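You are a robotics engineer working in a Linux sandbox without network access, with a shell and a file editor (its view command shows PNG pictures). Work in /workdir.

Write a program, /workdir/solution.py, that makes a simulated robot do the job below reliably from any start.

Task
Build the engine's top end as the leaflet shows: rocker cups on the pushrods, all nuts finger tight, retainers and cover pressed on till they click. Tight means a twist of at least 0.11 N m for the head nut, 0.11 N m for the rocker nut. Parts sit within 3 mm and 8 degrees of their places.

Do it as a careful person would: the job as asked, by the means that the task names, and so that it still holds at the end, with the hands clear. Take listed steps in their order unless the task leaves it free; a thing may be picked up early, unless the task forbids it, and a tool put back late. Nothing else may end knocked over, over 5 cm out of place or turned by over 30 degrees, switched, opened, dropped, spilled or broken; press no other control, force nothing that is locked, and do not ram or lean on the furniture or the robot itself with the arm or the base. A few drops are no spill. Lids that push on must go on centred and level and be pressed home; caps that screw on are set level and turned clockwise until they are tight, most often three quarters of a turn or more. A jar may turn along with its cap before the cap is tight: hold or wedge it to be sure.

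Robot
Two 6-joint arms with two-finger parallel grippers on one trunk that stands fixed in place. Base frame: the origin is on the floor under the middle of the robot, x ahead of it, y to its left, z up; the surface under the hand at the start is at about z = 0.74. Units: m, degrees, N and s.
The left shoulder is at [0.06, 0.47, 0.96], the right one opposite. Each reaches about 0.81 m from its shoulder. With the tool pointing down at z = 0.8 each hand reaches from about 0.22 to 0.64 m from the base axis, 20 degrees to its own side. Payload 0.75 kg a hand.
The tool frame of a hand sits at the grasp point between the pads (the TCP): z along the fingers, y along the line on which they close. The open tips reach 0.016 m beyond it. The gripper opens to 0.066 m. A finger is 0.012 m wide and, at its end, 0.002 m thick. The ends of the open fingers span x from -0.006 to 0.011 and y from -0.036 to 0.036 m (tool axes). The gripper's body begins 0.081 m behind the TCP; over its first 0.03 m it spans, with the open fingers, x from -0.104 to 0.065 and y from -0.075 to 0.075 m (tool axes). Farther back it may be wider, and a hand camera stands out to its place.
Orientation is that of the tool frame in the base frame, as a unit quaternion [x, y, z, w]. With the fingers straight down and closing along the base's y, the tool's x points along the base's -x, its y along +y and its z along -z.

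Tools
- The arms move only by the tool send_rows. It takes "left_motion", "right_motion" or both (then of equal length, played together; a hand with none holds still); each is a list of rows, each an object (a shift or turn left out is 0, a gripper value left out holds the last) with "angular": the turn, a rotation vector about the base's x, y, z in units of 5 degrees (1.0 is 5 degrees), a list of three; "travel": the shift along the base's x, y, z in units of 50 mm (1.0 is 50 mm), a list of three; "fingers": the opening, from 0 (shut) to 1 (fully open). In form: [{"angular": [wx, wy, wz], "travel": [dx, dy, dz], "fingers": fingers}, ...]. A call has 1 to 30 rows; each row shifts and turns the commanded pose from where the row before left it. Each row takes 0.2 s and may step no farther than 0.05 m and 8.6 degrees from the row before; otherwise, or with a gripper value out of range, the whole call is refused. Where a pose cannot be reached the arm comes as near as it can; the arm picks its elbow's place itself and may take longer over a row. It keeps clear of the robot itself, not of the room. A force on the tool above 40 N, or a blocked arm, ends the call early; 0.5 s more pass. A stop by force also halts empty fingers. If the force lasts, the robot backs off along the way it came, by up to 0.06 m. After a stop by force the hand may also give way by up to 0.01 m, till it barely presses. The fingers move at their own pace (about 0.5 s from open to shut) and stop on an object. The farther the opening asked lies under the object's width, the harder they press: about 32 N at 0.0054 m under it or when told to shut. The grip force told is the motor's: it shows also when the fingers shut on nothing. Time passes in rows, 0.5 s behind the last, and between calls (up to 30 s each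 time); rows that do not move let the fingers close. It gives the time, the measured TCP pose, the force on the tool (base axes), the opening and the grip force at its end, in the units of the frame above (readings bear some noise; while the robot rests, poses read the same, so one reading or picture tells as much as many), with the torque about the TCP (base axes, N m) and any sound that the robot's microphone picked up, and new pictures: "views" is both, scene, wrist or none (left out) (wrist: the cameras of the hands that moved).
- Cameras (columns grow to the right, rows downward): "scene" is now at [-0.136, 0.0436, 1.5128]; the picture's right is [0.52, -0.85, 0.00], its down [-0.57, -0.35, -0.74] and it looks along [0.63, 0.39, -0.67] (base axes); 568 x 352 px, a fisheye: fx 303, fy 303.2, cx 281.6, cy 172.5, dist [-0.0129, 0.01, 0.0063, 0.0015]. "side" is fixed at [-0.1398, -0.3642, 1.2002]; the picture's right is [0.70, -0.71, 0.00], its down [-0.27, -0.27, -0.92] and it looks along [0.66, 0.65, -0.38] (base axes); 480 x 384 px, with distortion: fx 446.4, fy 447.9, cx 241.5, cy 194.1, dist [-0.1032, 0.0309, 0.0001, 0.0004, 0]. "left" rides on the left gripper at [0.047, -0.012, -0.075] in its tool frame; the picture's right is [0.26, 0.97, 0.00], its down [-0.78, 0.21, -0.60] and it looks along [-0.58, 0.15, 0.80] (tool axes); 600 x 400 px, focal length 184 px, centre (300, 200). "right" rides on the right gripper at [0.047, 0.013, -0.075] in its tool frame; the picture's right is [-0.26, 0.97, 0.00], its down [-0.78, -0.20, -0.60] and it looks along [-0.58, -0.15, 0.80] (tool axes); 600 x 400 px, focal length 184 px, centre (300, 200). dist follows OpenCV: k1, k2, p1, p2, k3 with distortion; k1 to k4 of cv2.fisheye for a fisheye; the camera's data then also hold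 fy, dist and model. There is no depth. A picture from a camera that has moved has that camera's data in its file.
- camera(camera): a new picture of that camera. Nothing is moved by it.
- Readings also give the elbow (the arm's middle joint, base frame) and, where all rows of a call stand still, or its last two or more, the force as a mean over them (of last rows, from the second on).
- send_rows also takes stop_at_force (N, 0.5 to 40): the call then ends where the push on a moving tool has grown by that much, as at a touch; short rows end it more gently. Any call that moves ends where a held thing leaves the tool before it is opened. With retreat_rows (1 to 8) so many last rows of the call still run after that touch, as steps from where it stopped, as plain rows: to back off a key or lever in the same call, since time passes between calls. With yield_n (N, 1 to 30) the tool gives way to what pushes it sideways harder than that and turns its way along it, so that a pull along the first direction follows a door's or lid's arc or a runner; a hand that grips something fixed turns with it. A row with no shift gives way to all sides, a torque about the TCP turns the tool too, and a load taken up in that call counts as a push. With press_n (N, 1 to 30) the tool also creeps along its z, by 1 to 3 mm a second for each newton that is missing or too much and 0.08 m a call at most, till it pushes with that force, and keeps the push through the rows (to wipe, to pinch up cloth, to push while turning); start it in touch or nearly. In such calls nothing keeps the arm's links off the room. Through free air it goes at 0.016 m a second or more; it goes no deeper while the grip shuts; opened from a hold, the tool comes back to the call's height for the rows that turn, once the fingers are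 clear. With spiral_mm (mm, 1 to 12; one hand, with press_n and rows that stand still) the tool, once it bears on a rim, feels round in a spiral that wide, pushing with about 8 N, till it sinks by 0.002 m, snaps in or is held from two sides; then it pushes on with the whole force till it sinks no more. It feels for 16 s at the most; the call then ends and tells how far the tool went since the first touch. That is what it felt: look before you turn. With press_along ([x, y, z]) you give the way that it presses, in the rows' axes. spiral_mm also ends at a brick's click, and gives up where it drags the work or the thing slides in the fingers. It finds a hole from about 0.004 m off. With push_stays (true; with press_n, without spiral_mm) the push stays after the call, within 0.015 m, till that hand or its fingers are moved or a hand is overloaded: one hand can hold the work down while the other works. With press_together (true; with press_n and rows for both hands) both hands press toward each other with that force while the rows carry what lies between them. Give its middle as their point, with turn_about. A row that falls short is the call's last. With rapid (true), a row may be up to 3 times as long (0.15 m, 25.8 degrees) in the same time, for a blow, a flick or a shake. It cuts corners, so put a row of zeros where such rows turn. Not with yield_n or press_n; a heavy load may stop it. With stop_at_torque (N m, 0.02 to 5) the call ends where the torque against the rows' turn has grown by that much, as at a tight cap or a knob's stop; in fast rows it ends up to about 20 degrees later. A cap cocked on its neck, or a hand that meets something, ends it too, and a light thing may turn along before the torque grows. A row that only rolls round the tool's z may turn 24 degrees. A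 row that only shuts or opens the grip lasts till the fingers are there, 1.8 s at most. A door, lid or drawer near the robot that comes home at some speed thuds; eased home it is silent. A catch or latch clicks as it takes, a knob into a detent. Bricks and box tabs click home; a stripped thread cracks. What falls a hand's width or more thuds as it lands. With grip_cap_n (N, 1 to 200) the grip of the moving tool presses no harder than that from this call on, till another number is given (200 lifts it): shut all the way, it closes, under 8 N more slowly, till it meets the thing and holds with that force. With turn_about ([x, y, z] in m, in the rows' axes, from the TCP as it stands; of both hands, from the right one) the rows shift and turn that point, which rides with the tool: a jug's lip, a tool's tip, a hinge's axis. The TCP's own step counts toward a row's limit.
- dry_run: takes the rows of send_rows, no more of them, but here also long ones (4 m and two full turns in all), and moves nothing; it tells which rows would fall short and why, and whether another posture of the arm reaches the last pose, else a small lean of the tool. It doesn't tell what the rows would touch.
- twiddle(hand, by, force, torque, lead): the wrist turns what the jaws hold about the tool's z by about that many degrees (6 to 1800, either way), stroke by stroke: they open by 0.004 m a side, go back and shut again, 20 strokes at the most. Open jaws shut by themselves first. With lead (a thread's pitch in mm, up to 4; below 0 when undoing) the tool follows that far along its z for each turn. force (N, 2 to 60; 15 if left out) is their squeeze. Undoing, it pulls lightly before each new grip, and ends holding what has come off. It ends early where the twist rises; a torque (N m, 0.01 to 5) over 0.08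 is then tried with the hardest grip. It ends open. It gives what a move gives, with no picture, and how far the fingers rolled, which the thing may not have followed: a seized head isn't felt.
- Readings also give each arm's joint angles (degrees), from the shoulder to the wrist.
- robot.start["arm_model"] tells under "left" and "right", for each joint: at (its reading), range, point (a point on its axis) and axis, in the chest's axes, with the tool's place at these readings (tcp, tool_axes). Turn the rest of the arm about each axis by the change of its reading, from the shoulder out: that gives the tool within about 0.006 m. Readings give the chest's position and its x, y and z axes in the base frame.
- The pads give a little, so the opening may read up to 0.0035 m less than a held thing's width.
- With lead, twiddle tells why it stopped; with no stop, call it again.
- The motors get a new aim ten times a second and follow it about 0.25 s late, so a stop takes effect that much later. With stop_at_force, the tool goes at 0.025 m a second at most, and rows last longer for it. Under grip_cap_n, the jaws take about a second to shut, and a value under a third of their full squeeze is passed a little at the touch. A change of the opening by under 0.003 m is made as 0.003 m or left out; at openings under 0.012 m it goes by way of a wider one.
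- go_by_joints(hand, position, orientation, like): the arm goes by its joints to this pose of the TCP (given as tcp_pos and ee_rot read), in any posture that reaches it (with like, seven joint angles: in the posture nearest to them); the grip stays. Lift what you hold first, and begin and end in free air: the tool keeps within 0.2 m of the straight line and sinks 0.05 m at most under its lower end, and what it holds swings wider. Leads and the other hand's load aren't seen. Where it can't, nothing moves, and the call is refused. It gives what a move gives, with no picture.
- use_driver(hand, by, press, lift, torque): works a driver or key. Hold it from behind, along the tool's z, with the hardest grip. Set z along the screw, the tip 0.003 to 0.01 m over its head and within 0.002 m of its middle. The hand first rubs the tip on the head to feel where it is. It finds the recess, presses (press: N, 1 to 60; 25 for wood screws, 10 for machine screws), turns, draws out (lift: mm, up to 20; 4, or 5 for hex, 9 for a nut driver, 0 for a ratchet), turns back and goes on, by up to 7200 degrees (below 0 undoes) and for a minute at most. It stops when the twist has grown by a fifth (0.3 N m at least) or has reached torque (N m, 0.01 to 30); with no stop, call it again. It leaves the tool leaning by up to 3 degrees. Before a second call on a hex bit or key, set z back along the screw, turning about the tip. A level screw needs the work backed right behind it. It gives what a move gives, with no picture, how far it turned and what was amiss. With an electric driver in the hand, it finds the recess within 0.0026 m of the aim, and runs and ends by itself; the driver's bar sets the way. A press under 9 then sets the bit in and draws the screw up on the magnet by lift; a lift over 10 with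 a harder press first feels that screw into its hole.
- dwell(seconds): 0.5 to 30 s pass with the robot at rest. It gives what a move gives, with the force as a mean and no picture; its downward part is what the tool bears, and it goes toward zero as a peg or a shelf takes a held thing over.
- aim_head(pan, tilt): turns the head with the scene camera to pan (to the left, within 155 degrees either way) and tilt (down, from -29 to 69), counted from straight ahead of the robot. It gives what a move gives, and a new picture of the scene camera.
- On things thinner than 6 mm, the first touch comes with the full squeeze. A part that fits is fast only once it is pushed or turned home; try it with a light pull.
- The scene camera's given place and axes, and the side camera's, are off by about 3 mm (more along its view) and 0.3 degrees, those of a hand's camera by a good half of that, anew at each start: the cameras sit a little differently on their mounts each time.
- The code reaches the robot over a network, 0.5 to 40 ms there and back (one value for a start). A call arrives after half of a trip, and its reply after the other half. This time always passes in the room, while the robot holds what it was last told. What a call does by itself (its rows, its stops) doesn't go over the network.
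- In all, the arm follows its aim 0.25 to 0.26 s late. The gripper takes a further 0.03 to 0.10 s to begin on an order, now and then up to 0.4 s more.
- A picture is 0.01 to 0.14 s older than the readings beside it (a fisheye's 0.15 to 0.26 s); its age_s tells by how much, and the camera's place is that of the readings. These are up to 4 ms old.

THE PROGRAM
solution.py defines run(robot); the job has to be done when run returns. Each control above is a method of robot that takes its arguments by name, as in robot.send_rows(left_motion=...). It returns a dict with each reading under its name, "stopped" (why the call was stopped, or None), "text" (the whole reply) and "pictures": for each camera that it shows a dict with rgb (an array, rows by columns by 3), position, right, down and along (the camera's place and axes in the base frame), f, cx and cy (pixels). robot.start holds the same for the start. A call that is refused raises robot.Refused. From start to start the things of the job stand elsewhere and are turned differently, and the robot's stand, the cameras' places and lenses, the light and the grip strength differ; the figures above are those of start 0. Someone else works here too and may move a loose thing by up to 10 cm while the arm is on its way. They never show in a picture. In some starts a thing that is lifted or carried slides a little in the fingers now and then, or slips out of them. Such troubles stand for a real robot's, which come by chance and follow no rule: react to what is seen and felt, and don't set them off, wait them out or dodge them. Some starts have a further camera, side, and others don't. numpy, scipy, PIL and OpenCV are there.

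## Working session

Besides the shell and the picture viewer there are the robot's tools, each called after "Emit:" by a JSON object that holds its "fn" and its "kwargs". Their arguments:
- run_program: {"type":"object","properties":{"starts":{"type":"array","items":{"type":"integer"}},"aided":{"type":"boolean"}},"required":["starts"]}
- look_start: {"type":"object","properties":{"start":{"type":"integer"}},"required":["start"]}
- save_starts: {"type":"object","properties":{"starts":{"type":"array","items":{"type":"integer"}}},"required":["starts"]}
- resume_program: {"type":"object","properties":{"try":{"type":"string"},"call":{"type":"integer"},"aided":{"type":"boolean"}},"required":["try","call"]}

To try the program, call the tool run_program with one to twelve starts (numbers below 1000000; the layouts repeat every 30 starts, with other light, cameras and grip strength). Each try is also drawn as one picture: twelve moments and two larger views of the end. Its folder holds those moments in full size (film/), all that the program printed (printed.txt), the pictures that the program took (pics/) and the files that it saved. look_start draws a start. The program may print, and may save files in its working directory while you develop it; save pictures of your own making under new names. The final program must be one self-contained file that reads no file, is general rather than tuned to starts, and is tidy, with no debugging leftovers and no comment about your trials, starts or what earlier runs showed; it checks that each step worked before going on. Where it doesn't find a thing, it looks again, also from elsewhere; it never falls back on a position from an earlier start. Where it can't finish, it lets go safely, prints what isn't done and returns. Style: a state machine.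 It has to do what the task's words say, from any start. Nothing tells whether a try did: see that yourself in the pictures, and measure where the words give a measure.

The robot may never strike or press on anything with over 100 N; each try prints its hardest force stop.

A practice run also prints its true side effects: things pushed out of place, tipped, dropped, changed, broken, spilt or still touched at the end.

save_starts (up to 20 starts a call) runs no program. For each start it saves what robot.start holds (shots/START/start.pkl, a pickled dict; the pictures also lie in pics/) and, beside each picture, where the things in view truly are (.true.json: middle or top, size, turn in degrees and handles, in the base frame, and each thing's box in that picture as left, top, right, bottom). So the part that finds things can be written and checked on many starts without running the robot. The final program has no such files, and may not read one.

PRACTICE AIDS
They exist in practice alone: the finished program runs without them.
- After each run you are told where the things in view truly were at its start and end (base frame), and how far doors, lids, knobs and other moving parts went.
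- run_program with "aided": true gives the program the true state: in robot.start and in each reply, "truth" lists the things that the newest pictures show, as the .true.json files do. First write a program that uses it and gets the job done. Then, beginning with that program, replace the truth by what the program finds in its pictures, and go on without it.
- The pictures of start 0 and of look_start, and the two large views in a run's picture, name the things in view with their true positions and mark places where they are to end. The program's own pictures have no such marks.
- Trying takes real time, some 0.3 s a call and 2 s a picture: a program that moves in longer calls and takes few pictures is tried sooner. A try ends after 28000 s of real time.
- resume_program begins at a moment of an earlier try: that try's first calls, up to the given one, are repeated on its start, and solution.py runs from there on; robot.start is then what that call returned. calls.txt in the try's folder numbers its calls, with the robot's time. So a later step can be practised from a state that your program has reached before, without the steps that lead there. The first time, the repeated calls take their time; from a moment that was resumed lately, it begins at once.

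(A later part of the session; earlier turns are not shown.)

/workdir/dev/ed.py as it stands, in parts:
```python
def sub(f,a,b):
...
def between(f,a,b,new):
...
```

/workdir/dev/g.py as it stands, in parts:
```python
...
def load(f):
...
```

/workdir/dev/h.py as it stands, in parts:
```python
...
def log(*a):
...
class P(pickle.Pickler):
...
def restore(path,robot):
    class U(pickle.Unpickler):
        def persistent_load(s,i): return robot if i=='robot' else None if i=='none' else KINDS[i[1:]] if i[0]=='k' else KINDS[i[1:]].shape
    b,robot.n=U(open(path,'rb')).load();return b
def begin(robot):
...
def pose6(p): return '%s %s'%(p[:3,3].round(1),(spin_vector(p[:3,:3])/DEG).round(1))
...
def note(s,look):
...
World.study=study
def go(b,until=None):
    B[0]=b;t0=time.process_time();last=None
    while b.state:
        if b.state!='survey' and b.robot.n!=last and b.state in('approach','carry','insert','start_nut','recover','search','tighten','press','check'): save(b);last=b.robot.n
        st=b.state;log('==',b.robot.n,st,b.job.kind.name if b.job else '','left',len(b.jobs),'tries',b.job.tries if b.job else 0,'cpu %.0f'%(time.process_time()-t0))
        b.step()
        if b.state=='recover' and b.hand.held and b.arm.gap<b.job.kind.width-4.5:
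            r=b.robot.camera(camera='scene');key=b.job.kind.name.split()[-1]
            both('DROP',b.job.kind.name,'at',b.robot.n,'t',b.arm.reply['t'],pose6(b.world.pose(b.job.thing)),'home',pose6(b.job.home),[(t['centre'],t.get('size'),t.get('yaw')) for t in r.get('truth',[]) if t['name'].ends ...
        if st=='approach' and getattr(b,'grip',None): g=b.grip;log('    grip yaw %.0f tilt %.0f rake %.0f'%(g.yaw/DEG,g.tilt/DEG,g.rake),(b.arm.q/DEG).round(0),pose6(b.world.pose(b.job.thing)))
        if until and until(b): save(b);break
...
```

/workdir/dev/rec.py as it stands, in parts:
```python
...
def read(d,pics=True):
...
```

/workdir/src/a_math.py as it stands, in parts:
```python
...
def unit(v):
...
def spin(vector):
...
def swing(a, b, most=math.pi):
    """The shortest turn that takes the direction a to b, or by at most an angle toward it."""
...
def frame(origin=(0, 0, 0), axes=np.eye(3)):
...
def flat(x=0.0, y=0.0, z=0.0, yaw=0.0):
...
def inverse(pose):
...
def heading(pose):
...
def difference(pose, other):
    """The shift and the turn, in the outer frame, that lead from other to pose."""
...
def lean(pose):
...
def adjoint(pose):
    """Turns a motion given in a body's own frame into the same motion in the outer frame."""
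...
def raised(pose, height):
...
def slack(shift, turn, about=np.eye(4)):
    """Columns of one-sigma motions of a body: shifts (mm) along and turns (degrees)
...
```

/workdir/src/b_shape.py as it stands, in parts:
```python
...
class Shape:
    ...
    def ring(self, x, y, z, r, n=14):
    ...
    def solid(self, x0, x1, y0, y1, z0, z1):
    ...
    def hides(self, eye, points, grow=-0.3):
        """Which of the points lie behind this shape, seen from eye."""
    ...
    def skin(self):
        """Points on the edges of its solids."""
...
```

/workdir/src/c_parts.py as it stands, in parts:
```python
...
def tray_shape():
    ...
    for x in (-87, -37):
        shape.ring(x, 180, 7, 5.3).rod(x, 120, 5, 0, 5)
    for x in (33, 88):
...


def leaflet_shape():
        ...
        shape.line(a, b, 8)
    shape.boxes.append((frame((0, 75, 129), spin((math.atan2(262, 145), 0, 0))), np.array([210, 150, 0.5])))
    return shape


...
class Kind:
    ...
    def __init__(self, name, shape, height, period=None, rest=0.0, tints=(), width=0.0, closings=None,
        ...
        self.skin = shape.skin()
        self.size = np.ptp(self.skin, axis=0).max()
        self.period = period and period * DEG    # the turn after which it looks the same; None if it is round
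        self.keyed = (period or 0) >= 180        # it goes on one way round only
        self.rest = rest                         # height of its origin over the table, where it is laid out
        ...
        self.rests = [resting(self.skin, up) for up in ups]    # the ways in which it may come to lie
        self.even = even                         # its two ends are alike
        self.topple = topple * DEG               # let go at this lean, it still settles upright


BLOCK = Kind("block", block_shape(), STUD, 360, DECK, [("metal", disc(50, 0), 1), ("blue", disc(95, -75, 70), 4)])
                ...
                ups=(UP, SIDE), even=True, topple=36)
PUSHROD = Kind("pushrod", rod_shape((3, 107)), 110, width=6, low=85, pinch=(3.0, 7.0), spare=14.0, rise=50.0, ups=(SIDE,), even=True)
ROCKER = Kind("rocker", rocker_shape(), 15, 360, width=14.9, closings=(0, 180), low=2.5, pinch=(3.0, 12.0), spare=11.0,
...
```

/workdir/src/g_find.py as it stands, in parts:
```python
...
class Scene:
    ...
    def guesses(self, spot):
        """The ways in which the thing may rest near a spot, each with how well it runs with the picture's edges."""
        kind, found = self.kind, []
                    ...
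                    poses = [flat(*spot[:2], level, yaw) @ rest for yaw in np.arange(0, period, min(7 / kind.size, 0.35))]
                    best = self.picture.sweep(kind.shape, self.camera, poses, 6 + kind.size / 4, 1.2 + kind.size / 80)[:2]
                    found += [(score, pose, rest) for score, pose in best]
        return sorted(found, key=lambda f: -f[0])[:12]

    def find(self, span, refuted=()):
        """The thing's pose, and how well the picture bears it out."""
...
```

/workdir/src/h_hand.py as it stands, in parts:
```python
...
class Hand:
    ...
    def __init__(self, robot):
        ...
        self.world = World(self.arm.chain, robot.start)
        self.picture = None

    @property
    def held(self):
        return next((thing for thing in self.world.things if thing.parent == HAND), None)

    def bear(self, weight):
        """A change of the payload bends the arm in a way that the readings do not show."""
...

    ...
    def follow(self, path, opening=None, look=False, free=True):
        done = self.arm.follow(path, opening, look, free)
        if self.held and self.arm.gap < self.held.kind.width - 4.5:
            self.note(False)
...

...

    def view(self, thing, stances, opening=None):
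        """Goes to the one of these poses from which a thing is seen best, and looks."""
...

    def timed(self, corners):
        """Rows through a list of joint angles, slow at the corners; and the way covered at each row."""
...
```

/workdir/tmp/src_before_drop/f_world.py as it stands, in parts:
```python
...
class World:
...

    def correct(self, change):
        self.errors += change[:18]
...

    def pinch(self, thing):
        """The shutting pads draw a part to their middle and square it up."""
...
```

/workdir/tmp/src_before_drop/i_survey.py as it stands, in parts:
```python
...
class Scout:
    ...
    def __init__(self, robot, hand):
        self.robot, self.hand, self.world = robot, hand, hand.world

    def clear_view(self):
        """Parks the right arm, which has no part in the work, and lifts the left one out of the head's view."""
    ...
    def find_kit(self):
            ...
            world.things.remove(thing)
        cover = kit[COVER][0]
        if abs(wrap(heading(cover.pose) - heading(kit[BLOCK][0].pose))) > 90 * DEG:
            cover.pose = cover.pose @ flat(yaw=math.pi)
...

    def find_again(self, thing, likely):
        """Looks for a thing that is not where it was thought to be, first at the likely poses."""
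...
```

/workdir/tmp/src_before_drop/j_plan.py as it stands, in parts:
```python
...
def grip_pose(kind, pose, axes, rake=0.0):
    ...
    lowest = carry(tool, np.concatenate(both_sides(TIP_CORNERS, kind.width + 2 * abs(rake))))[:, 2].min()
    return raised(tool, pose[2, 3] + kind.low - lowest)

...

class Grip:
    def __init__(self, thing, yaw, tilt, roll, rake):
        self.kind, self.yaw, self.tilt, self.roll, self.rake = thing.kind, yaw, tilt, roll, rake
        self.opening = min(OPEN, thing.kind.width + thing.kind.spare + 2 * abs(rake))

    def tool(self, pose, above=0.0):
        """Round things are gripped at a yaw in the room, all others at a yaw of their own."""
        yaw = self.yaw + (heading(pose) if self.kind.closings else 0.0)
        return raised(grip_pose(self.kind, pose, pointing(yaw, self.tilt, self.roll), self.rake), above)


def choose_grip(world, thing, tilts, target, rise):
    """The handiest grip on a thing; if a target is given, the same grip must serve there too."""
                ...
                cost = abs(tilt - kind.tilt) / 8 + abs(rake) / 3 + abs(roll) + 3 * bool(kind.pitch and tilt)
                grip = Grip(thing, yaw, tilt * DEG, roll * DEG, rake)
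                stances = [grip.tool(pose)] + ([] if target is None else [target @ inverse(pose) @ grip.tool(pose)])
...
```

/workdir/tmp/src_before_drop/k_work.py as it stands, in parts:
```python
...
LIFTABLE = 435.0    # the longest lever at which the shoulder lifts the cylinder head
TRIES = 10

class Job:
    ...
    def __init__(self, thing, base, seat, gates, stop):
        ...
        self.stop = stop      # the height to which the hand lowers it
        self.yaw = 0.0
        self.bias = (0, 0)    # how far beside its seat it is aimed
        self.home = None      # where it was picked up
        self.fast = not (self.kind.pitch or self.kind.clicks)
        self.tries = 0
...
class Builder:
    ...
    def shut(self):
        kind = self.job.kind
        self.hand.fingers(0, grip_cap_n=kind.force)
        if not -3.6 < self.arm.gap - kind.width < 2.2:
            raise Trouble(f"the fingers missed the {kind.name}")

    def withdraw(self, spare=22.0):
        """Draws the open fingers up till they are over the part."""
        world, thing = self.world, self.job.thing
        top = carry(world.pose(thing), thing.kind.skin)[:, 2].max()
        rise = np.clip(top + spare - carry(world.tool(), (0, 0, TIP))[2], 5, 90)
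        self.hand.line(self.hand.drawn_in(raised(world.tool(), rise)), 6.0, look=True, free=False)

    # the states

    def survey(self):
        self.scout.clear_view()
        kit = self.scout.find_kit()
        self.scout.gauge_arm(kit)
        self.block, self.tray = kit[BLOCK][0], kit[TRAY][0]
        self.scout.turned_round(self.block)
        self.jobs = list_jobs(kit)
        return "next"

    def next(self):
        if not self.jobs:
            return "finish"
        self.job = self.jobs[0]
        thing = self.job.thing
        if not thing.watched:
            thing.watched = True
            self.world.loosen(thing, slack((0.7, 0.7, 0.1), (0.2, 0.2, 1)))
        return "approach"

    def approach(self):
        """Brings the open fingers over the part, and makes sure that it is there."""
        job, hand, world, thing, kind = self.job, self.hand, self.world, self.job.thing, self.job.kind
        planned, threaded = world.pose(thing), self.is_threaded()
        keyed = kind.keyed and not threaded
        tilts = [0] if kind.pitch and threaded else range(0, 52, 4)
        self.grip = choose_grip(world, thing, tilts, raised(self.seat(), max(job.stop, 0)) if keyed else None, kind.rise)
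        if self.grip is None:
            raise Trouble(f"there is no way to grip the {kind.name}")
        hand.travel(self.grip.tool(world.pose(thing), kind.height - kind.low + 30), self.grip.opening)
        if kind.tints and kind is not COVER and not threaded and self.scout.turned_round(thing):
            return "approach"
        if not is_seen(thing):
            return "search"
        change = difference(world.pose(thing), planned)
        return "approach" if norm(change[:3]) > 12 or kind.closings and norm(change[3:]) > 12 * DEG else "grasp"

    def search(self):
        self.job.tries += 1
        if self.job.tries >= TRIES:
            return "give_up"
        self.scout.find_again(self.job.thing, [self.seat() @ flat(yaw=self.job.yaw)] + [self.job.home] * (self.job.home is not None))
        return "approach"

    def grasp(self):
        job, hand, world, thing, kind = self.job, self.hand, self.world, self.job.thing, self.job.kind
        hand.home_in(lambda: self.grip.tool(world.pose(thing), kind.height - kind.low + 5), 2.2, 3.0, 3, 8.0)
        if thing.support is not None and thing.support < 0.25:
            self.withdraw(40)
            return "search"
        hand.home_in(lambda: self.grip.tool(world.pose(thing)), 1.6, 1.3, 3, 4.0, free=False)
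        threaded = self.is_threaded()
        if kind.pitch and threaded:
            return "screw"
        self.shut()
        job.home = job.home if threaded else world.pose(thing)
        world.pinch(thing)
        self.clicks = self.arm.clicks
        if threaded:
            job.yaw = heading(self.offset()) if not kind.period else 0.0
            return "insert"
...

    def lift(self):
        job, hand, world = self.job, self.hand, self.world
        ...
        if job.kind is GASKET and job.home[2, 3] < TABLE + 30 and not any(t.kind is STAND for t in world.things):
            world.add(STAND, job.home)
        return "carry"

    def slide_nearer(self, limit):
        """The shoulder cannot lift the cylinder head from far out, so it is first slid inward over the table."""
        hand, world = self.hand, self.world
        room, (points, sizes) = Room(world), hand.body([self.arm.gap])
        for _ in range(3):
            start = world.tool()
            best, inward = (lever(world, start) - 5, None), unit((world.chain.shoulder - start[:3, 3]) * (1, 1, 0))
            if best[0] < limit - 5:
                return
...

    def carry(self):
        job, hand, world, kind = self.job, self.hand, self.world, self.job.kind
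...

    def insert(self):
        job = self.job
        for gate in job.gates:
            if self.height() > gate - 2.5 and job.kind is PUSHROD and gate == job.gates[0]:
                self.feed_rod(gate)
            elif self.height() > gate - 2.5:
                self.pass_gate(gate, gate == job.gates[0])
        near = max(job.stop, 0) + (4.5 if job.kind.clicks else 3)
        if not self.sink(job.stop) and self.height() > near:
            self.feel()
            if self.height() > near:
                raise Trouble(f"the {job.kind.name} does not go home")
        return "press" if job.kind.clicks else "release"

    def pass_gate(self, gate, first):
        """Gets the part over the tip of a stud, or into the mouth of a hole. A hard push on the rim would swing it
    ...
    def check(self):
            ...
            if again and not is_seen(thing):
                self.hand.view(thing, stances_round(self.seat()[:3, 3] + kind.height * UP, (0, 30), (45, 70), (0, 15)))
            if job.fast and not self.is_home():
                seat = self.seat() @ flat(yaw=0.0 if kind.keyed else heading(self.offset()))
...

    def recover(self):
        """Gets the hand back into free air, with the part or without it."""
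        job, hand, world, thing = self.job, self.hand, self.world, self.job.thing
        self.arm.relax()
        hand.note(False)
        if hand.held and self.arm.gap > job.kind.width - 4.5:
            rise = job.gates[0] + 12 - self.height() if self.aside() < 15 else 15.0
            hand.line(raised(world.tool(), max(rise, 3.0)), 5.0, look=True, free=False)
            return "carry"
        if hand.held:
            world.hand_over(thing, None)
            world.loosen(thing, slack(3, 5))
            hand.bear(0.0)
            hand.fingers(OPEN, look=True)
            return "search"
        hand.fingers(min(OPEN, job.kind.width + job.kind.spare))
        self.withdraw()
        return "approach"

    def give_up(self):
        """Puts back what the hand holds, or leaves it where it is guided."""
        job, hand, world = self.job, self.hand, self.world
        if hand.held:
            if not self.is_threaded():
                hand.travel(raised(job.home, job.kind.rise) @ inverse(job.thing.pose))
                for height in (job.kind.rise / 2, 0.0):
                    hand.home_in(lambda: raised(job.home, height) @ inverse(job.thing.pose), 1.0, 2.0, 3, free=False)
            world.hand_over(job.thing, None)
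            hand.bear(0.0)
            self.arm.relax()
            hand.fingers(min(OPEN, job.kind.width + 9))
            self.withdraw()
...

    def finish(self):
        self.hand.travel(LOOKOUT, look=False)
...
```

View /workdir/tmp/m.png

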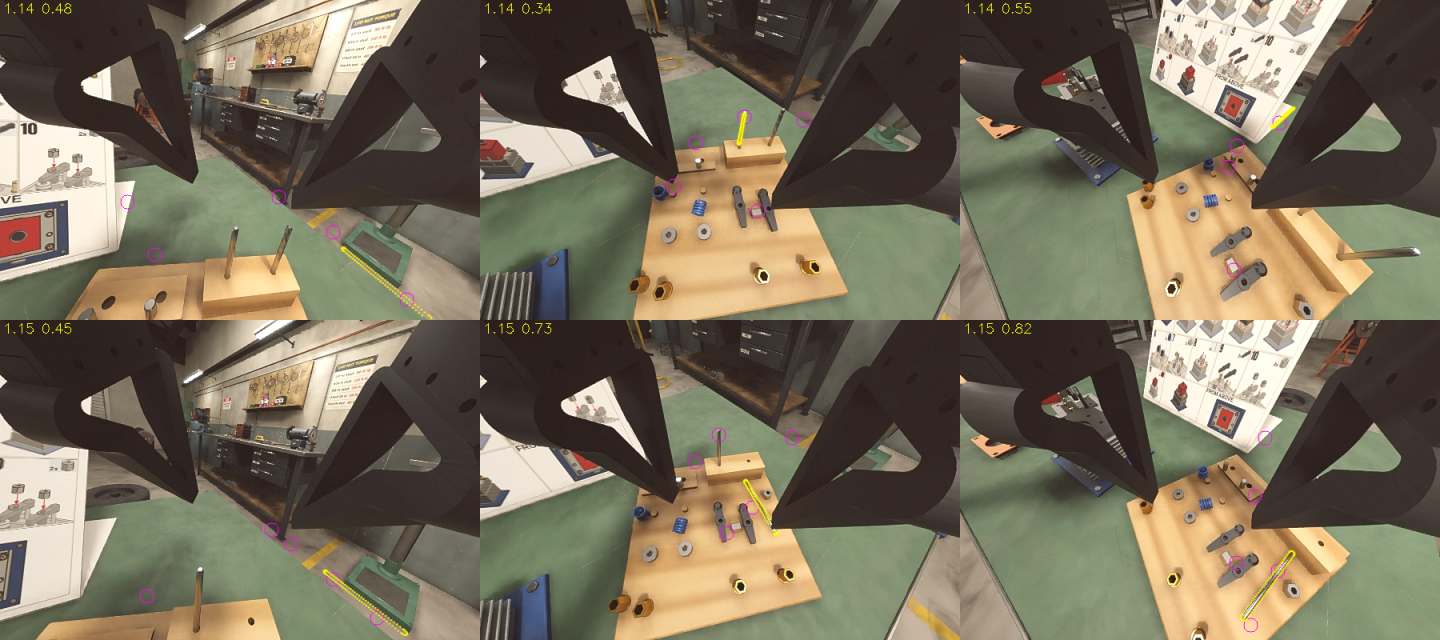

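```bash
cd /workdir; cat > /tmp/e.py <<'E'
from ed import *
sub('c_parts.py','.rod(x, 120, 5, 0, 5)','.ring(x, 120, 5, 5)')
sub('c_parts.py','''np.array([210, 150, 0.5])))
    return shape
''','''np.array([210, 150, 0.5])))
    return shape.solid(-210, 210, 0, 190, 0, 0.5)
''')
sub('c_parts.py','''        self.size = np.ptp(self.skin, axis=0).max()
''','''        self.size = np.ptp(self.skin, axis=0).max()
        self.middle = (self.skin.min(0) + self.skin.max(0)) / 2
''')
sub('c_parts.py','ups=(SIDE,), even=True)','ups=(SIDE,), even=True, topple=45)')
sub('c_parts.py','''        self.even = even                         # its two ends are alike
        self.topple = topple * DEG               # let go at this lean, it still settles upright
''','''        self.even = even                         # its two ends are alike
        self.topple = topple * DEG               # let go at this lean from a way of lying, it still settles into it
        self.over_end = frame((0, 0, height), np.diag([1.0, -1.0, -1.0]))
''')
# world
sub('f_world.py','''    def correct(self, change)''','''    def turn_over(self, thing):
        """Takes the other end of a thing whose ends are alike for its top."""
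        change = np.eye(len(self.spread))
        change[thing.slot, thing.slot] = adjoint(thing.kind.over_end)
        thing.pose, self.spread = thing.pose @ thing.kind.over_end, change @ self.spread @ change.T

    def lay(self, thing, pose):
        """A loose thing has been found at pose; a long one may be propped up at one end."""
        give = 1 + 2 * (thing.kind is PUSHROD)
        self.put(thing, None, pose, slack((1.5, 1.5, give), (1.5 * give, 1.5 * give, 4), frame(thing.kind.middle, pose[:3, :3].T)))

    def correct(self, change)''')
between('f_world.py','    def pinch(self','','''    def pinch(self, thing, spot):
        """The shutting pads draw a spot of a part to their middle and square the part up."""
        self.hand_over(thing, HAND)
        kind = thing.kind
        self.loosen(thing, slack((0.4, 5, 0.4), (5, 1.0, 5 if kind.period or lean(self.pose(thing)) > 1 else 0.1), frame(spot, thing.pose[:3, :3].T)))
        for _ in range(2):
            closing, ways = thing.pose[1, :3], [UP]
            if abs(closing[2]) > 0.7:
                ways = list(np.eye(3)[:2])
            elif kind.closings:
                ways.append(np.cross(UP, min((spin(c * DEG * UP)[:, 0] for c in kind.closings), key=lambda v: v @ closing)))
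            slopes = np.zeros((1 + len(ways), len(self.spread)))
            slopes[:, thing.slot] = [np.r_[closing, np.cross(spot, closing)]] + [np.r_[0, 0, 0, np.cross(way, closing)] for way in ways]
            misses = [-carry(thing.pose, spot)[1]] + [-closing @ way for way in ways]
            self.tell(slopes, np.array(misses), [0.25] + [0.7 * DEG] * len(ways))
''')
between('g_find.py','    def find(self, span','','''    def find(self, span, home=None, refuted=()):
        """The thing's pose, and how well the picture bears it out; at home it may stand in a hole."""
        kind, picture, best = self.kind, self.picture, (None, 0.0)
        guesses = [guess for spot in self.spots(span, refuted) for guess in self.guesses(spot)]
        if home is not None and norm((home[:3, 3] - self.around)[:2]) < span:
            guesses.append(home)
        for guess in guesses:
            fit = picture.fit(kind.shape, self.back @ guess, slack((1.5, 1.5, 0.7), (2, 2, 4), frame(kind.middle, guess[:3, :3].T)), self.screens, 2)
            whole = np.minimum(picture.outline(kind.shape, fit.pose, anywhere=True)[2], 4).sum()
            contrast = picture.stands_out(self.stain, carry(fit.pose, kind.skin))
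            score = fit.support * min(1.0, fit.length / (0.6 * whole + 1)) * (0.5 + 0.7 * contrast) * (1.25 if guess is home else 1.0)
            if score > best[1] and (guess is home or self.room.bears(kind, self.camera @ fit.pose)):
                best = self.camera @ fit.pose, score
        return best
''')
sub('g_find.py','''The ways in which the thing may rest near a spot, each with how well it runs with the picture's edges.''','''The poses in which the thing may rest near a spot, as far as they run with the picture's edges.''')
sub('g_find.py','''                    best = self.picture.sweep(kind.shape, self.camera, poses, 6 + kind.size / 4, 1.2 + kind.size / 80)[:2]
                    found += [(score, pose, rest) for score, pose in best]
        return sorted(found, key=lambda f: -f[0])[:12]''','''                    found += self.picture.sweep(kind.shape, self.camera, poses, 6 + kind.size / 4, 1.2 + kind.size / 80)[:2]
        return [pose for _, pose in sorted(found, key=lambda f: -f[0])[:12]]''')
# hand
sub('h_hand.py','''        self.picture = None

''','''        self.picture = None
        self.grip_gap = 0.0    # between the pads, when they shut on what they hold

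''')
sub('h_hand.py','''    def bear(self''','''    def has_lost_hold(self):
        return self.held and self.arm.gap < self.grip_gap - 3.5

    def bear(self''')
sub('h_hand.py','if self.held and self.arm.gap < self.held.kind.width - 4.5:','if self.has_lost_hold():')
between('h_hand.py','    def view(self','    def timed','''    def usable(self, stances, opening=None):
        room, (points, sizes) = Room(self.world), self.body([opening or self.arm.gap])
        return [tool for tool in stances if self.world.solve(tool) is not None and room.clearance(carry(tool, points), sizes) > 14]

    def view(self, thing, stances, opening=None):
        """Goes to the one of these poses from which a thing is seen best, and looks."""
        stances, shapes = self.usable(stances, opening), self.world.shapes()
        if stances:
            self.travel(max(stances, key=lambda tool: self.world.length_in_view(self.picture, thing, shapes, tool)), opening)

''')
# survey
sub('i_survey.py','''        self.robot, self.hand, self.world = robot, hand, hand.world
''','''        self.robot, self.hand, self.world = robot, hand, hand.world
        self.ground = WORK_AREA    # places that are known to be on the table
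''')
sub('i_survey.py','''        cover = kit[COVER][0]
''','''        hull = cv2.convexHull(np.concatenate([carry(thing.pose, thing.kind.skin)[:, :2] for thing in big if thing.watched]).astype(np.float32))
        self.ground = np.array([place for place in WORK_AREA[::2] if cv2.pointPolygonTest(hull, place[:2], True) > 22])
        cover = kit[COVER][0]
''')
between('i_survey.py','    def find_again','','''    def aimed_at(self, place, distance, yaws):
        """Poses of the tool from which the camera has a place in its free view, beside the fingers."""
        toward = math.atan2(*(place - self.world.chain.shoulder)[1::-1])
        target = self.world.mount[:3, 3] + distance * unit((-0.2, 0.07, 1))
        turns = [pointing(toward + yaw * DEG, tilt * DEG) for tilt in (0, 15, 30, 45) for yaw in yaws]
        return [frame(place - axes @ target, axes) for axes in turns]

    def look_close(self, thing, pose, home=None):
        """Tells whether a thing is about at pose, and learns how it lies there."""
        kind, place = thing.kind, carry(pose, thing.kind.middle)
        self.world.lay(thing, pose)
        self.hand.view(thing, [tool for far in (135, 175) for tool in self.aimed_at(place, far + kind.size, range(-120, 121, 40))], OPEN)
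        pose, score = Scene(self.world, self.hand.picture, thing, place).find(25 + kind.size / 3, home)
        if score > 0.4:
            self.world.lay(thing, pose)
        return score > 0.4

    def find_again(self, thing, around, home, refuted):
        """Looks for a stray thing from more and more places; refuted gathers the spots that turn out to be something else."""
        world, hand = self.world, self.hand
        around = np.r_[around[:2], TABLE + 10]
        lookouts = [(around, yaw) for yaw in (0, 75, -75)] + [(around + 130 * spin(bearing * DEG * UP)[:, 0], 0) for bearing in range(0, 360, 60)]
        for place, yaw in lookouts:
            stances = hand.usable([tool for far in (250, 320) for tool in self.aimed_at(place, far + thing.kind.size / 3, [yaw])], OPEN)
            if stances:
                hand.travel(stances[0], OPEN)
            pose, score = Scene(world, hand.picture, thing, around).find(270, home, refuted)
            if score > 0.27:
                if self.look_close(thing, pose, home):
                    return
                refuted.append(carry(pose, thing.kind.middle))
        if thing.kind.tints:
            hand.travel(LOOKOUT, look=False)
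            if not self.find_big([thing]):
                return
        raise Trouble(f"the {thing.kind.name} is nowhere to be seen")
''')
# plan
sub('j_plan.py','return raised(tool, pose[2, 3] + kind.low - lowest)','return raised(tool, max(pose[2, 3] + kind.low, TABLE - 0.8) - lowest)')
between('j_plan.py','class Grip','    def tool(self, pose, above','''class Grip:
    """A grip on a part that stands upright."""

    def __init__(self, kind, yaw, tilt, roll, rake):
        self.kind, self.yaw, self.tilt, self.roll, self.rake = kind, yaw, tilt, roll, rake
        self.spot = np.r_[kind.at[:2], min(kind.low + 5, kind.height)]    # the point of the part between the pads
        self.width = kind.width
        self.opening = min(OPEN, kind.width + kind.spare + 2 * abs(rake))
        self.depth = kind.height - kind.low    # how far the fingertips come down beside the part
        self.serves = True                     # the part can be fitted in this grip

''')
sub('j_plan.py','grip = Grip(thing, yaw','grip = Grip(kind, yaw')
s=open('/workdir/src/j_plan.py').read().rstrip('\n')+'''


class SideGrip:
    """A grip on a part that has fallen over; its yaw counts from the heading of the part's long axis."""

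    def __init__(self, kind, yaw, tilt, waist):
        self.kind, self.yaw, self.tilt = kind, yaw, tilt
        self.spot = np.array([0.0, 0.0, waist])
        self.width = kind.height if abs(math.sin(yaw)) > 0.5 else kind.width
        self.opening = self.width + 11
        self.depth = kind.width
        # The hand leans over the part's top for the grip, and may lean the other way to stand the part up.
        self.turn = -tilt * math.cos(yaw) + (40 if tilt > 0 else 48) * DEG
        self.serves = kind is PUSHROD and tilt < 0 and self.turn > 78 * DEG and waist < 75

    def tool(self, pose, above=0.0):
        kind, spot = self.kind, carry(pose, self.spot)
        long = pose[:3, 1 if kind is ROCKER else 2]
        axes = pointing(math.atan2(long[1], long[0]) + self.yaw, self.tilt)
        tool = frame(spot - axes @ (3.3, 0, TIP - (1 if kind is ROCKER else 5)), axes)
        return raised(tool, above + max(0.0, spot[2] - kind.width / 2 - 0.5 - carry(tool, TIP_CORNERS)[:, 2].min()))


def choose_side_grip(world, room, kind, pose):
    """The cost of the handiest grip on a fallen part, and that grip; best is one in which the part can be stood up."""
    waists = {PUSHROD: (68, 95), ROCKER: (7,)}.get(kind, [max(kind.height - 7, kind.height / 2)])
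    options, best = [], (math.inf, None)
    for yaw in (0, 180, 90, -90)[:4 if kind.size < 25 else 2]:
        for tilt in range(-40, 49, 4):
            for waist in waists if yaw % 180 == 0 else [kind.height / 2]:
                grip = SideGrip(kind, yaw * DEG, tilt * DEG, waist)
                stands = grip.serves if kind is PUSHROD else kind is not ROCKER and grip.turn > 92 * DEG - kind.topple
                options.append((22 - grip.turn / DEG / 4 if stands else 14 + abs(tilt) / 8 + yaw % 180 / 30, grip))
    for cost, grip in sorted(options, key=lambda option: option[0]):
        more = stance_cost(world, room, grip.tool(pose), grip.opening, 30) if cost < best[0] else None
        if more is not None and cost + more < best[0]:
            best = cost + more, grip
    return best


def open_spots(world, room, ground, radius):
    """Level places within easy reach, with as much room round them as may be."""
    places = np.c_[ground[:, :2], room.floor(ground)]
    places = places[np.ptp([room.floor(places + point) for point in disc(radius + 8, 0)], axis=0) < 1]
    others = np.concatenate([carry(inverse(back), kind.skin) for kind, back, _ in room.items])
    free = np.array([norm((others[others[:, 2] > place[2] + 3] - place)[:, :2], axis=1).min() for place in places])
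    score = np.minimum(free, 100) - 0.3 * abs(norm((places - world.chain.shoulder)[:, :2], axis=1) - 400)
    score[(free < radius + 12) | (places[:, 2] > TABLE + 12)] = -np.inf
    spots = []
    while len(spots) < 10 and score.max() > -np.inf:
        spots.append(places[score.argmax()])
        score[norm(places - spots[-1], axis=1) < 40] = -np.inf
    return spots


def choose_spot(world, thing, ground, opening):
    """The tool's pose for letting go of a held part so that it settles as nearly upright as may be, and its pose then."""
    kind, room, wrist = thing.kind, Room(world), -thing.pose[2, :3]
    spots, fingers = open_spots(world, room, ground, kind.size / 2), np.concatenate(both_sides(FINGER, opening))
    for rest in kind.rests:
        lying, best = lean(rest) > 1, (math.inf, None, None)
        if lying and kind is not ROCKER:
            rest = rest @ flat(yaw=math.atan2(rest[2, 1], rest[2, 0]) - math.atan2(wrist[1], wrist[0]))
        for short, drop in [(kind.topple * share, drop) for drop in (0.5, 8, 16) for share in (0, 0.4, 0.7, 1)]:
            held = frame(axes=swing(rest[:3, :3] @ wrist, UP, short)) @ rest
            tool = held @ inverse(thing.pose)
            height = drop - min(carry(held, kind.skin)[:, 2].min(), carry(tool, fingers)[:, 2].min())
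            for place in [flat(*spot, yaw * DEG) for spot in spots for yaw in range(0, 360, 30)] * bool(lean(tool) > 114 * DEG):
                cost = short / DEG / 3 + drop
                more = stance_cost(world, room, raised(place, height) @ tool, opening, 25) if cost < best[0] else None
                cost = math.inf if more is None else cost + more
                if lying and cost < best[0]:
                    cost += choose_side_grip(world, room, kind, place @ rest)[0]
                if cost < best[0]:
                    best = cost, raised(place, height) @ tool, place @ rest
        if best[1] is not None:
            return best[1:]
    raise Trouble(f"there is no room to set the {kind.name} down")
'''
open('/workdir/src/j_plan.py','w').write(s)
# work
sub('k_work.py','TRIES = 10','TRIES = 16')
sub('k_work.py','''        self.yaw = 0.0
        self.bias''','''        self.until = stop     # and where it lets go, if the hand cannot follow so far
        self.yaw = 0.0
        self.bias''')
sub('k_work.py','''        self.home = None      # where it was picked up
''','''        self.home = None      # where it was laid out
        self.refuted = []     # spots that looked like it, and were something else
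''')
sub('k_work.py','''        kind = self.job.kind
        self.hand.fingers(0, grip_cap_n=kind.force)
        if not -3.6 < self.arm.gap - kind.width < 2.2:
            raise Trouble(f"the fingers missed the {kind.name}")
''','''        kind = self.job.kind
        self.hand.fingers(0, grip_cap_n=kind.force)
        self.hand.grip_gap = self.arm.gap
        if not -3.6 - 3 * (not self.grip.serves and kind is ROCKER) < self.arm.gap - self.grip.width < 2.4:
            raise Trouble(f"the fingers missed the {kind.name}")

    def plan_grip(self):
        job, world, thing, kind = self.job, self.world, self.job.thing, self.job.kind
        pose, threaded = world.pose(thing), self.is_threaded()
        if lean(pose) < 40 * DEG:
            target = raised(self.seat(), max(job.stop, 0)) if kind.keyed and not threaded else None
            return choose_grip(world, thing, [0] if kind.pitch and threaded else range(0, 52, 4), target, kind.rise)
        ends = [choose_side_grip(world, Room(world, [thing]), kind, end) for end in [pose] + [pose @ kind.over_end] * kind.even]
        if ends[-1][0] < ends[0][0]:
            world.turn_over(thing)
        return min(ends, key=lambda end: end[0])[1]

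    def set_down(self):
        """Lets go of the part in the open, and returns the pose in which it should settle there."""
        hand, world, thing, opening = self.hand, self.world, self.job.thing, min(OPEN, self.arm.gap + 7)
        tool, pose = choose_spot(world, thing, self.scout.ground, opening)
        hand.travel(raised(tool, 25))
        hand.home_in(lambda: tool, 4.0, 1.2, 3, 4.0, free=False)
        world.lay(thing, pose)
        if thing.kind.weight:
            hand.bear(0.0)
            self.arm.relax()
        hand.fingers(opening)
        hand.line(world.tool() @ flat(z=-16), 3.0, free=False)
        self.withdraw()
        return pose
''')
sub('k_work.py','''            self.world.loosen(thing, slack((0.7, 0.7, 0.1), (0.2, 0.2, 1)))
''','''            self.world.loosen(thing, slack((0.7, 0.7, 0.1), (0.2, 0.2, 1)))
        self.job.home = self.world.pose(thing)
''')
between('k_work.py','    def approach(self)','    def lift(self)','''    def approach(self):
        """Brings the open fingers over the part, and makes sure that it is there."""
        hand, world, thing, kind = self.hand, self.world, self.job.thing, self.job.kind
        self.grip, planned = self.plan_grip(), world.pose(thing)
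        if self.grip is None:
            raise Trouble(f"there is no way to grip the {kind.name}")
        hand.travel(self.grip.tool(planned, self.grip.depth + 30), self.grip.opening)
        if kind.keyed and kind.tints and kind is not COVER and not self.is_threaded() and self.scout.turned_round(thing):
            return "approach"
        if not is_seen(thing):
            return "search"
        change = difference(world.pose(thing), planned)
        return "approach" if norm(change[:3]) > 12 or kind.closings and norm(change[3:]) > 12 * DEG else "grasp"

    def search(self):
        """The part has been moved, or has fallen; it may have fallen into its place."""
        job, world, thing = self.job, self.world, self.job.thing
        job.tries += 1
        if job.tries >= TRIES:
            return "give_up"
        around = world.pose(thing)[:3, 3]
        if self.aside() < 40:
            world.put(thing, job.base, job.seat @ flat(yaw=job.yaw), slack((0.7, 0.7, 1.5), (1, 1, 4)))
            self.view_seat()
            if is_seen(thing):
                return "check" if job.fast and self.is_home() else "approach"
        else:
            around = (around + job.home[:3, 3]) / 2
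        world.lay(thing, job.home)
        self.scout.find_again(thing, around, job.home, job.refuted)
        return "approach"

    def grasp(self):
        job, hand, world, thing, kind, grip = self.job, self.hand, self.world, self.job.thing, self.job.kind, self.grip
        hand.home_in(lambda: grip.tool(world.pose(thing), grip.depth + 5), 2.2, 3.0, 3, 8.0)
        if thing.support is not None and thing.support < 0.25:
            self.withdraw(40)
            return "search"
        hand.home_in(lambda: grip.tool(world.pose(thing)), 1.6, 1.3, 3, 4.0, free=False)
        threaded = self.is_threaded()
        if kind.pitch and threaded:
            return "screw"
        self.shut()
        if norm(difference(world.pose(thing), job.home)[:3]) < 8:
            job.home = world.pose(thing)
        world.pinch(thing, grip.spot)
        self.clicks, job.until = self.arm.clicks, job.stop
        if threaded:
            job.yaw = heading(self.offset()) if not kind.period else 0.0
            return "insert"
        return "lift"

''')
sub('k_work.py','''            world.add(STAND, job.home)
        return "carry"
''','''            world.add(STAND, job.home)
        return "carry" if self.grip.serves else "regrip"

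    def regrip(self):
        """Sets the part down to take it anew; one that has fallen over is stood up on the way."""
        job = self.job
        job.tries += 1
        if job.tries >= TRIES:
            return "give_up"
        return "approach" if self.scout.look_close(job.thing, self.set_down()) else "search"
''')
between('k_work.py','    def carry(self)','        hover = ','''    def choose_yaw(self):
        """The handiest way round to bring the part down to where it is let go; None if the hand does not fit there."""
        job, world, kind = self.job, self.world, self.job.kind
        room, best = Room(world), (math.inf, None)
        for job.yaw in [0.0] if kind.keyed else np.radians(range(0, 360, 10)):
            cost = stance_cost(world, room, self.aim(max(job.until, 0)), kind.width + 8, job.gates[0] + 10 - max(job.until, 0))
            if cost is not None and kind is PUSHROD:
                back = inverse(world.pose(job.base))
                eye = (back @ self.aim(job.gates[0] + 15) @ world.mount)[:3, 3]
                cost += 3 * job.base.shape.hides(eye, carry(job.seat, [(0, 0, job.gates[0] + 15)]), 2.0)[0]
            if cost is not None and cost < best[0]:
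                best = cost, job.yaw
        return best[1]

    def carry(self):
        job, hand, world, kind = self.job, self.hand, self.world, self.job.kind
        job.bias = (0, 0)
        for job.until in [job.stop] + [job.gates[0] - 28] * (kind is PUSHROD):
            yaw = self.choose_yaw()
            if yaw is not None:
                break
        else:
            return "regrip"
        job.yaw = yaw
''')
between('k_work.py','    def insert(self)','    def pass_gate','''    def insert(self):
        job = self.job
        for gate in job.gates:
            if job.until < gate < self.height() + 2.5 and job.kind is PUSHROD and gate == job.gates[0]:
                self.feed_rod(gate)
            elif job.until < gate < self.height() + 2.5:
                self.pass_gate(gate, gate == job.gates[0])
        near = max(job.until, 0) + (4.5 if job.kind.clicks else 3)
        if not self.sink(job.until) and self.height() > near and job.kind is not PUSHROD:
            self.feel()
            if self.height() > near:
                raise Trouble(f"the {job.kind.name} does not go home")
        return "press" if job.kind.clicks else "release"

''')
sub('k_work.py','''                self.hand.view(thing, stances_round(self.seat()[:3, 3] + kind.height * UP, (0, 30), (45, 70), (0, 15)))
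''','''                self.view_seat()
''')
sub('k_work.py','''    def withdraw(self''','''    def view_seat(self):
        self.hand.view(self.job.thing, stances_round(self.seat()[:3, 3] + self.job.kind.height * UP, (0, 30), (45, 70), (0, 15)))

    def withdraw(self''')
between('k_work.py','    def recover(self)','    def finish','''    def recover(self):
        """Gets the hand back into free air, with the part or without it."""
        job, hand, world, thing = self.job, self.hand, self.world, self.job.thing
        self.arm.relax()
        hand.note(False)
        if hand.has_lost_hold():
            world.hand_over(thing, None)
            world.loosen(thing, slack(3, 5))
            hand.bear(0.0)
            hand.fingers(self.grip.opening)
            self.withdraw()
            return "search"
        if hand.held:
            self.pull_out()
            return "regrip" if not self.grip.serves or job.tries % 3 == 0 and not job.kind.tints else "carry"
        hand.fingers(min(OPEN, job.kind.width + job.kind.spare))
        self.withdraw()
        return "approach"

    def give_up(self):
        """Sets down what the hand holds, or leaves it where it is guided."""
        if self.hand.held and self.is_threaded():
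            self.release()
        elif self.hand.held and not self.hand.has_lost_hold():
            self.arm.relax()
            self.hand.note(False)
            self.pull_out()
            self.set_down()
        return "finish"

''')
sub('k_work.py','''    def view_seat(self''','''    def pull_out(self):
        rise = self.job.gates[0] + 12 - self.height() if self.aside() < 15 else 15.0
        self.hand.line(self.hand.drawn_in(raised(self.world.tool(), max(rise, 3.0))), 5.0, look=True, free=False)

    def view_seat(self''')
E
cd dev; PYTHONPATH=. python3 /tmp/e.py; python3 lint.py | head; python3 - <<'E'
s=open('/workdir/dev/h.py').read()
s=s.replace("if b.state=='recover' and b.hand.held and b.arm.gap<b.job.kind.width-4.5:","if b.state=='recover' and b.hand.has_lost_hold():")
s=s.replace("log('    grip yaw %.0f tilt %.0f rake %.0f'%(g.yaw/DEG,g.tilt/DEG,g.rake)","log('    %s yaw %.0f tilt %.0f rake %.0f'%(type(g).__name__,g.yaw/DEG,g.tilt/DEG,getattr(g,'rake',0))")
s=s.replace("'press','check'): save","'press','check','regrip'): save")
s=s.replace("def go(b,until=None):",'''_spot=_v.choose_spot
def spot(*a):
    t=time.process_time();r=_spot(*a);held=r[0]@a[1].pose;log('    spot tool lean %.0f'%(180-lean(r[0])/DEG),'part lean %.0f'%(lean(held)/DEG),'settles',pose6(r[1]),'%.0fs'%(time.process_time()-t));return r
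_v.choose_spot=spot
def upgrade(b):
    """old checkpoints"""
    b.hand.__dict__.setdefault('grip_gap',b.arm.gap if b.hand.held else 0.)
    for j in b.jobs: j.__dict__.setdefault('refuted',[]);j.__dict__.setdefault('until',j.stop)
    if b.job and b.job.home is None: b.job.home=b.world.pose(b.job.thing)
    g=getattr(b,'grip',None)
    if g is not None and not hasattr(g,'serves'): b.grip=Grip(g.kind,g.yaw,g.tilt,g.roll,g.rake)
    if not hasattr(b.scout,'ground'):
        pts=np.concatenate([carry(b.world.pose(t),t.kind.skin)[:,:2] for t in b.world.things if t.kind.tints and t.kind is not LEAFLET or t.kind is STAND]).astype(np.float32)
        hull=cv2.convexHull(pts);b.scout.ground=np.array([p for p in WORK_AREA[::2] if cv2.pointPolygonTest(hull,p[:2],True)>22])
    return b
def go(b,until=None):''')
s=s.replace("b,robot.n=U(open(path,'rb')).load();return b","b,robot.n=U(open(path,'rb')).load();return upgrade(b)")
open('/workdir/dev/h.py','w').write(s)
E
cd ..; sh dev/stub.sh; grep -n "^ *46[0-4]\b" runs/037_start65/calls.txt | cut -c1-100
```

```text
unused local axes slack
unused local origin slack
unused local side rod
unused local a skin
unused local x skin
unused local y skin
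unused local r skin
undefined self top
undefined points top
undefined best top
460:460 1101.8 s send_rows
461:461 1102.6 s go_by_joints
462:462 1102.6 s camera
463:463 1103.4 s go_by_joints
464:464 1104.5 s send_rows
```

Emit:
{"fn": "resume_program", "kwargs": {"try": "037_start65", "call": 464, "aided": true}}

```text
start 65: the program ran to its end; ended at 1224 s after 86 calls; force stops 0; side effects: none; picture: runs/040_start65/film.png
truly, at the start (base frame, m): locating dowel middle [0.536, 0.134, 0.76], turned -110.0 degrees; locating dowel middle [0.519, 0.087, 0.76], turned -110.0 degrees; copper head gasket middle [0.295, 0.498, 0.755], turned -93.0 degrees; cylinder head middle [0.499, 0.54, 0.784], turned -83.0 degrees; valve spring middle [0.479, 0.154, 0.761], turned -110.0 degrees; engine pushrod middle [0.495, 0.021, 0.805], turned -110.0 degrees; rocker arm middle [0.415, 0.06, 0.757], turned -110.0 degrees; valve spring middle [0.462, 0.107, 0.761], turned -110.0 degrees; engine pushrod middle [0.477, -0.031, 0.805], turned -110.0 degrees; rocker arm middle [0.4, 0.018, 0.757], turned -110.0 degrees; head nut middle [0.366, 0.194, 0.761], turned -110.0 degrees; head nut middle [0.347, 0.14, 0.761], turned -110.0 degrees; head nut middle [0.327, 0.085, 0.761], turned -110.0 degrees; head nut middle [0.307, 0.031, 0.761], turned -110.0 degrees; spring retainer middle [0.423, 0.174, 0.754], turned -110.0 degrees; rocker nut middle [0.413, -0.032, 0.757], turned -110.0 degrees
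truly, at the end (base frame, m): locating dowel middle [0.445, 0.394, 0.824], turned -90.0 degrees; locating dowel middle [0.445, 0.286, 0.824], turned -54.0 degrees; copper head gasket middle [0.456, 0.34, 0.823], turned -90.0 degrees; cylinder head middle [0.451, 0.341, 0.868], turned -90.0 degrees; valve spring middle [0.432, 0.362, 0.871], turned -90.0 degrees; engine pushrod middle [0.482, 0.362, 0.841], turned -59.0 degrees; rocker arm middle [0.457, 0.361, 0.9], turned -90.0 degrees; valve spring middle [0.432, 0.32, 0.871], turned -74.0 degrees; engine pushrod middle [0.482, 0.32, 0.841], turned -58.0 degrees; rocker arm middle [0.457, 0.319, 0.9], turned -90.0 degrees; head nut middle [0.412, 0.394, 0.865], turned -31.0 degrees; head nut middle [0.498, 0.286, 0.865], turned -103.0 degrees; head nut middle [0.412, 0.286, 0.865], turned -110.0 degrees; head nut middle [0.498, 0.394, 0.865], turned -90.0 degrees; spring retainer middle [0.431, 0.362, 0.886], turned -113.0 degrees; rocker nut middle [0.412, -0.031, 0.757], turned -109.0 degrees
resumed /workdir/runs/037_start65/ck_0464_1104.50.pkl
search: the arm was stopped on its way
approach: the arm was stopped on its way
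approach: the arm was stopped on its way
approach: the arm was stopped on its way
approach: the arm was stopped on its way
approach: the arm was stopped on its way
approach: the arm was stopped on its way
approach: the arm was stopped on its way
approach: the arm was stopped on its way
approach: the arm was stopped on its way
approach: the arm was stopped on its way
approach: the arm was stopped on its way
approach: the arm was stopped on its way
Not done: rocker nut, rocker nut, cover
```

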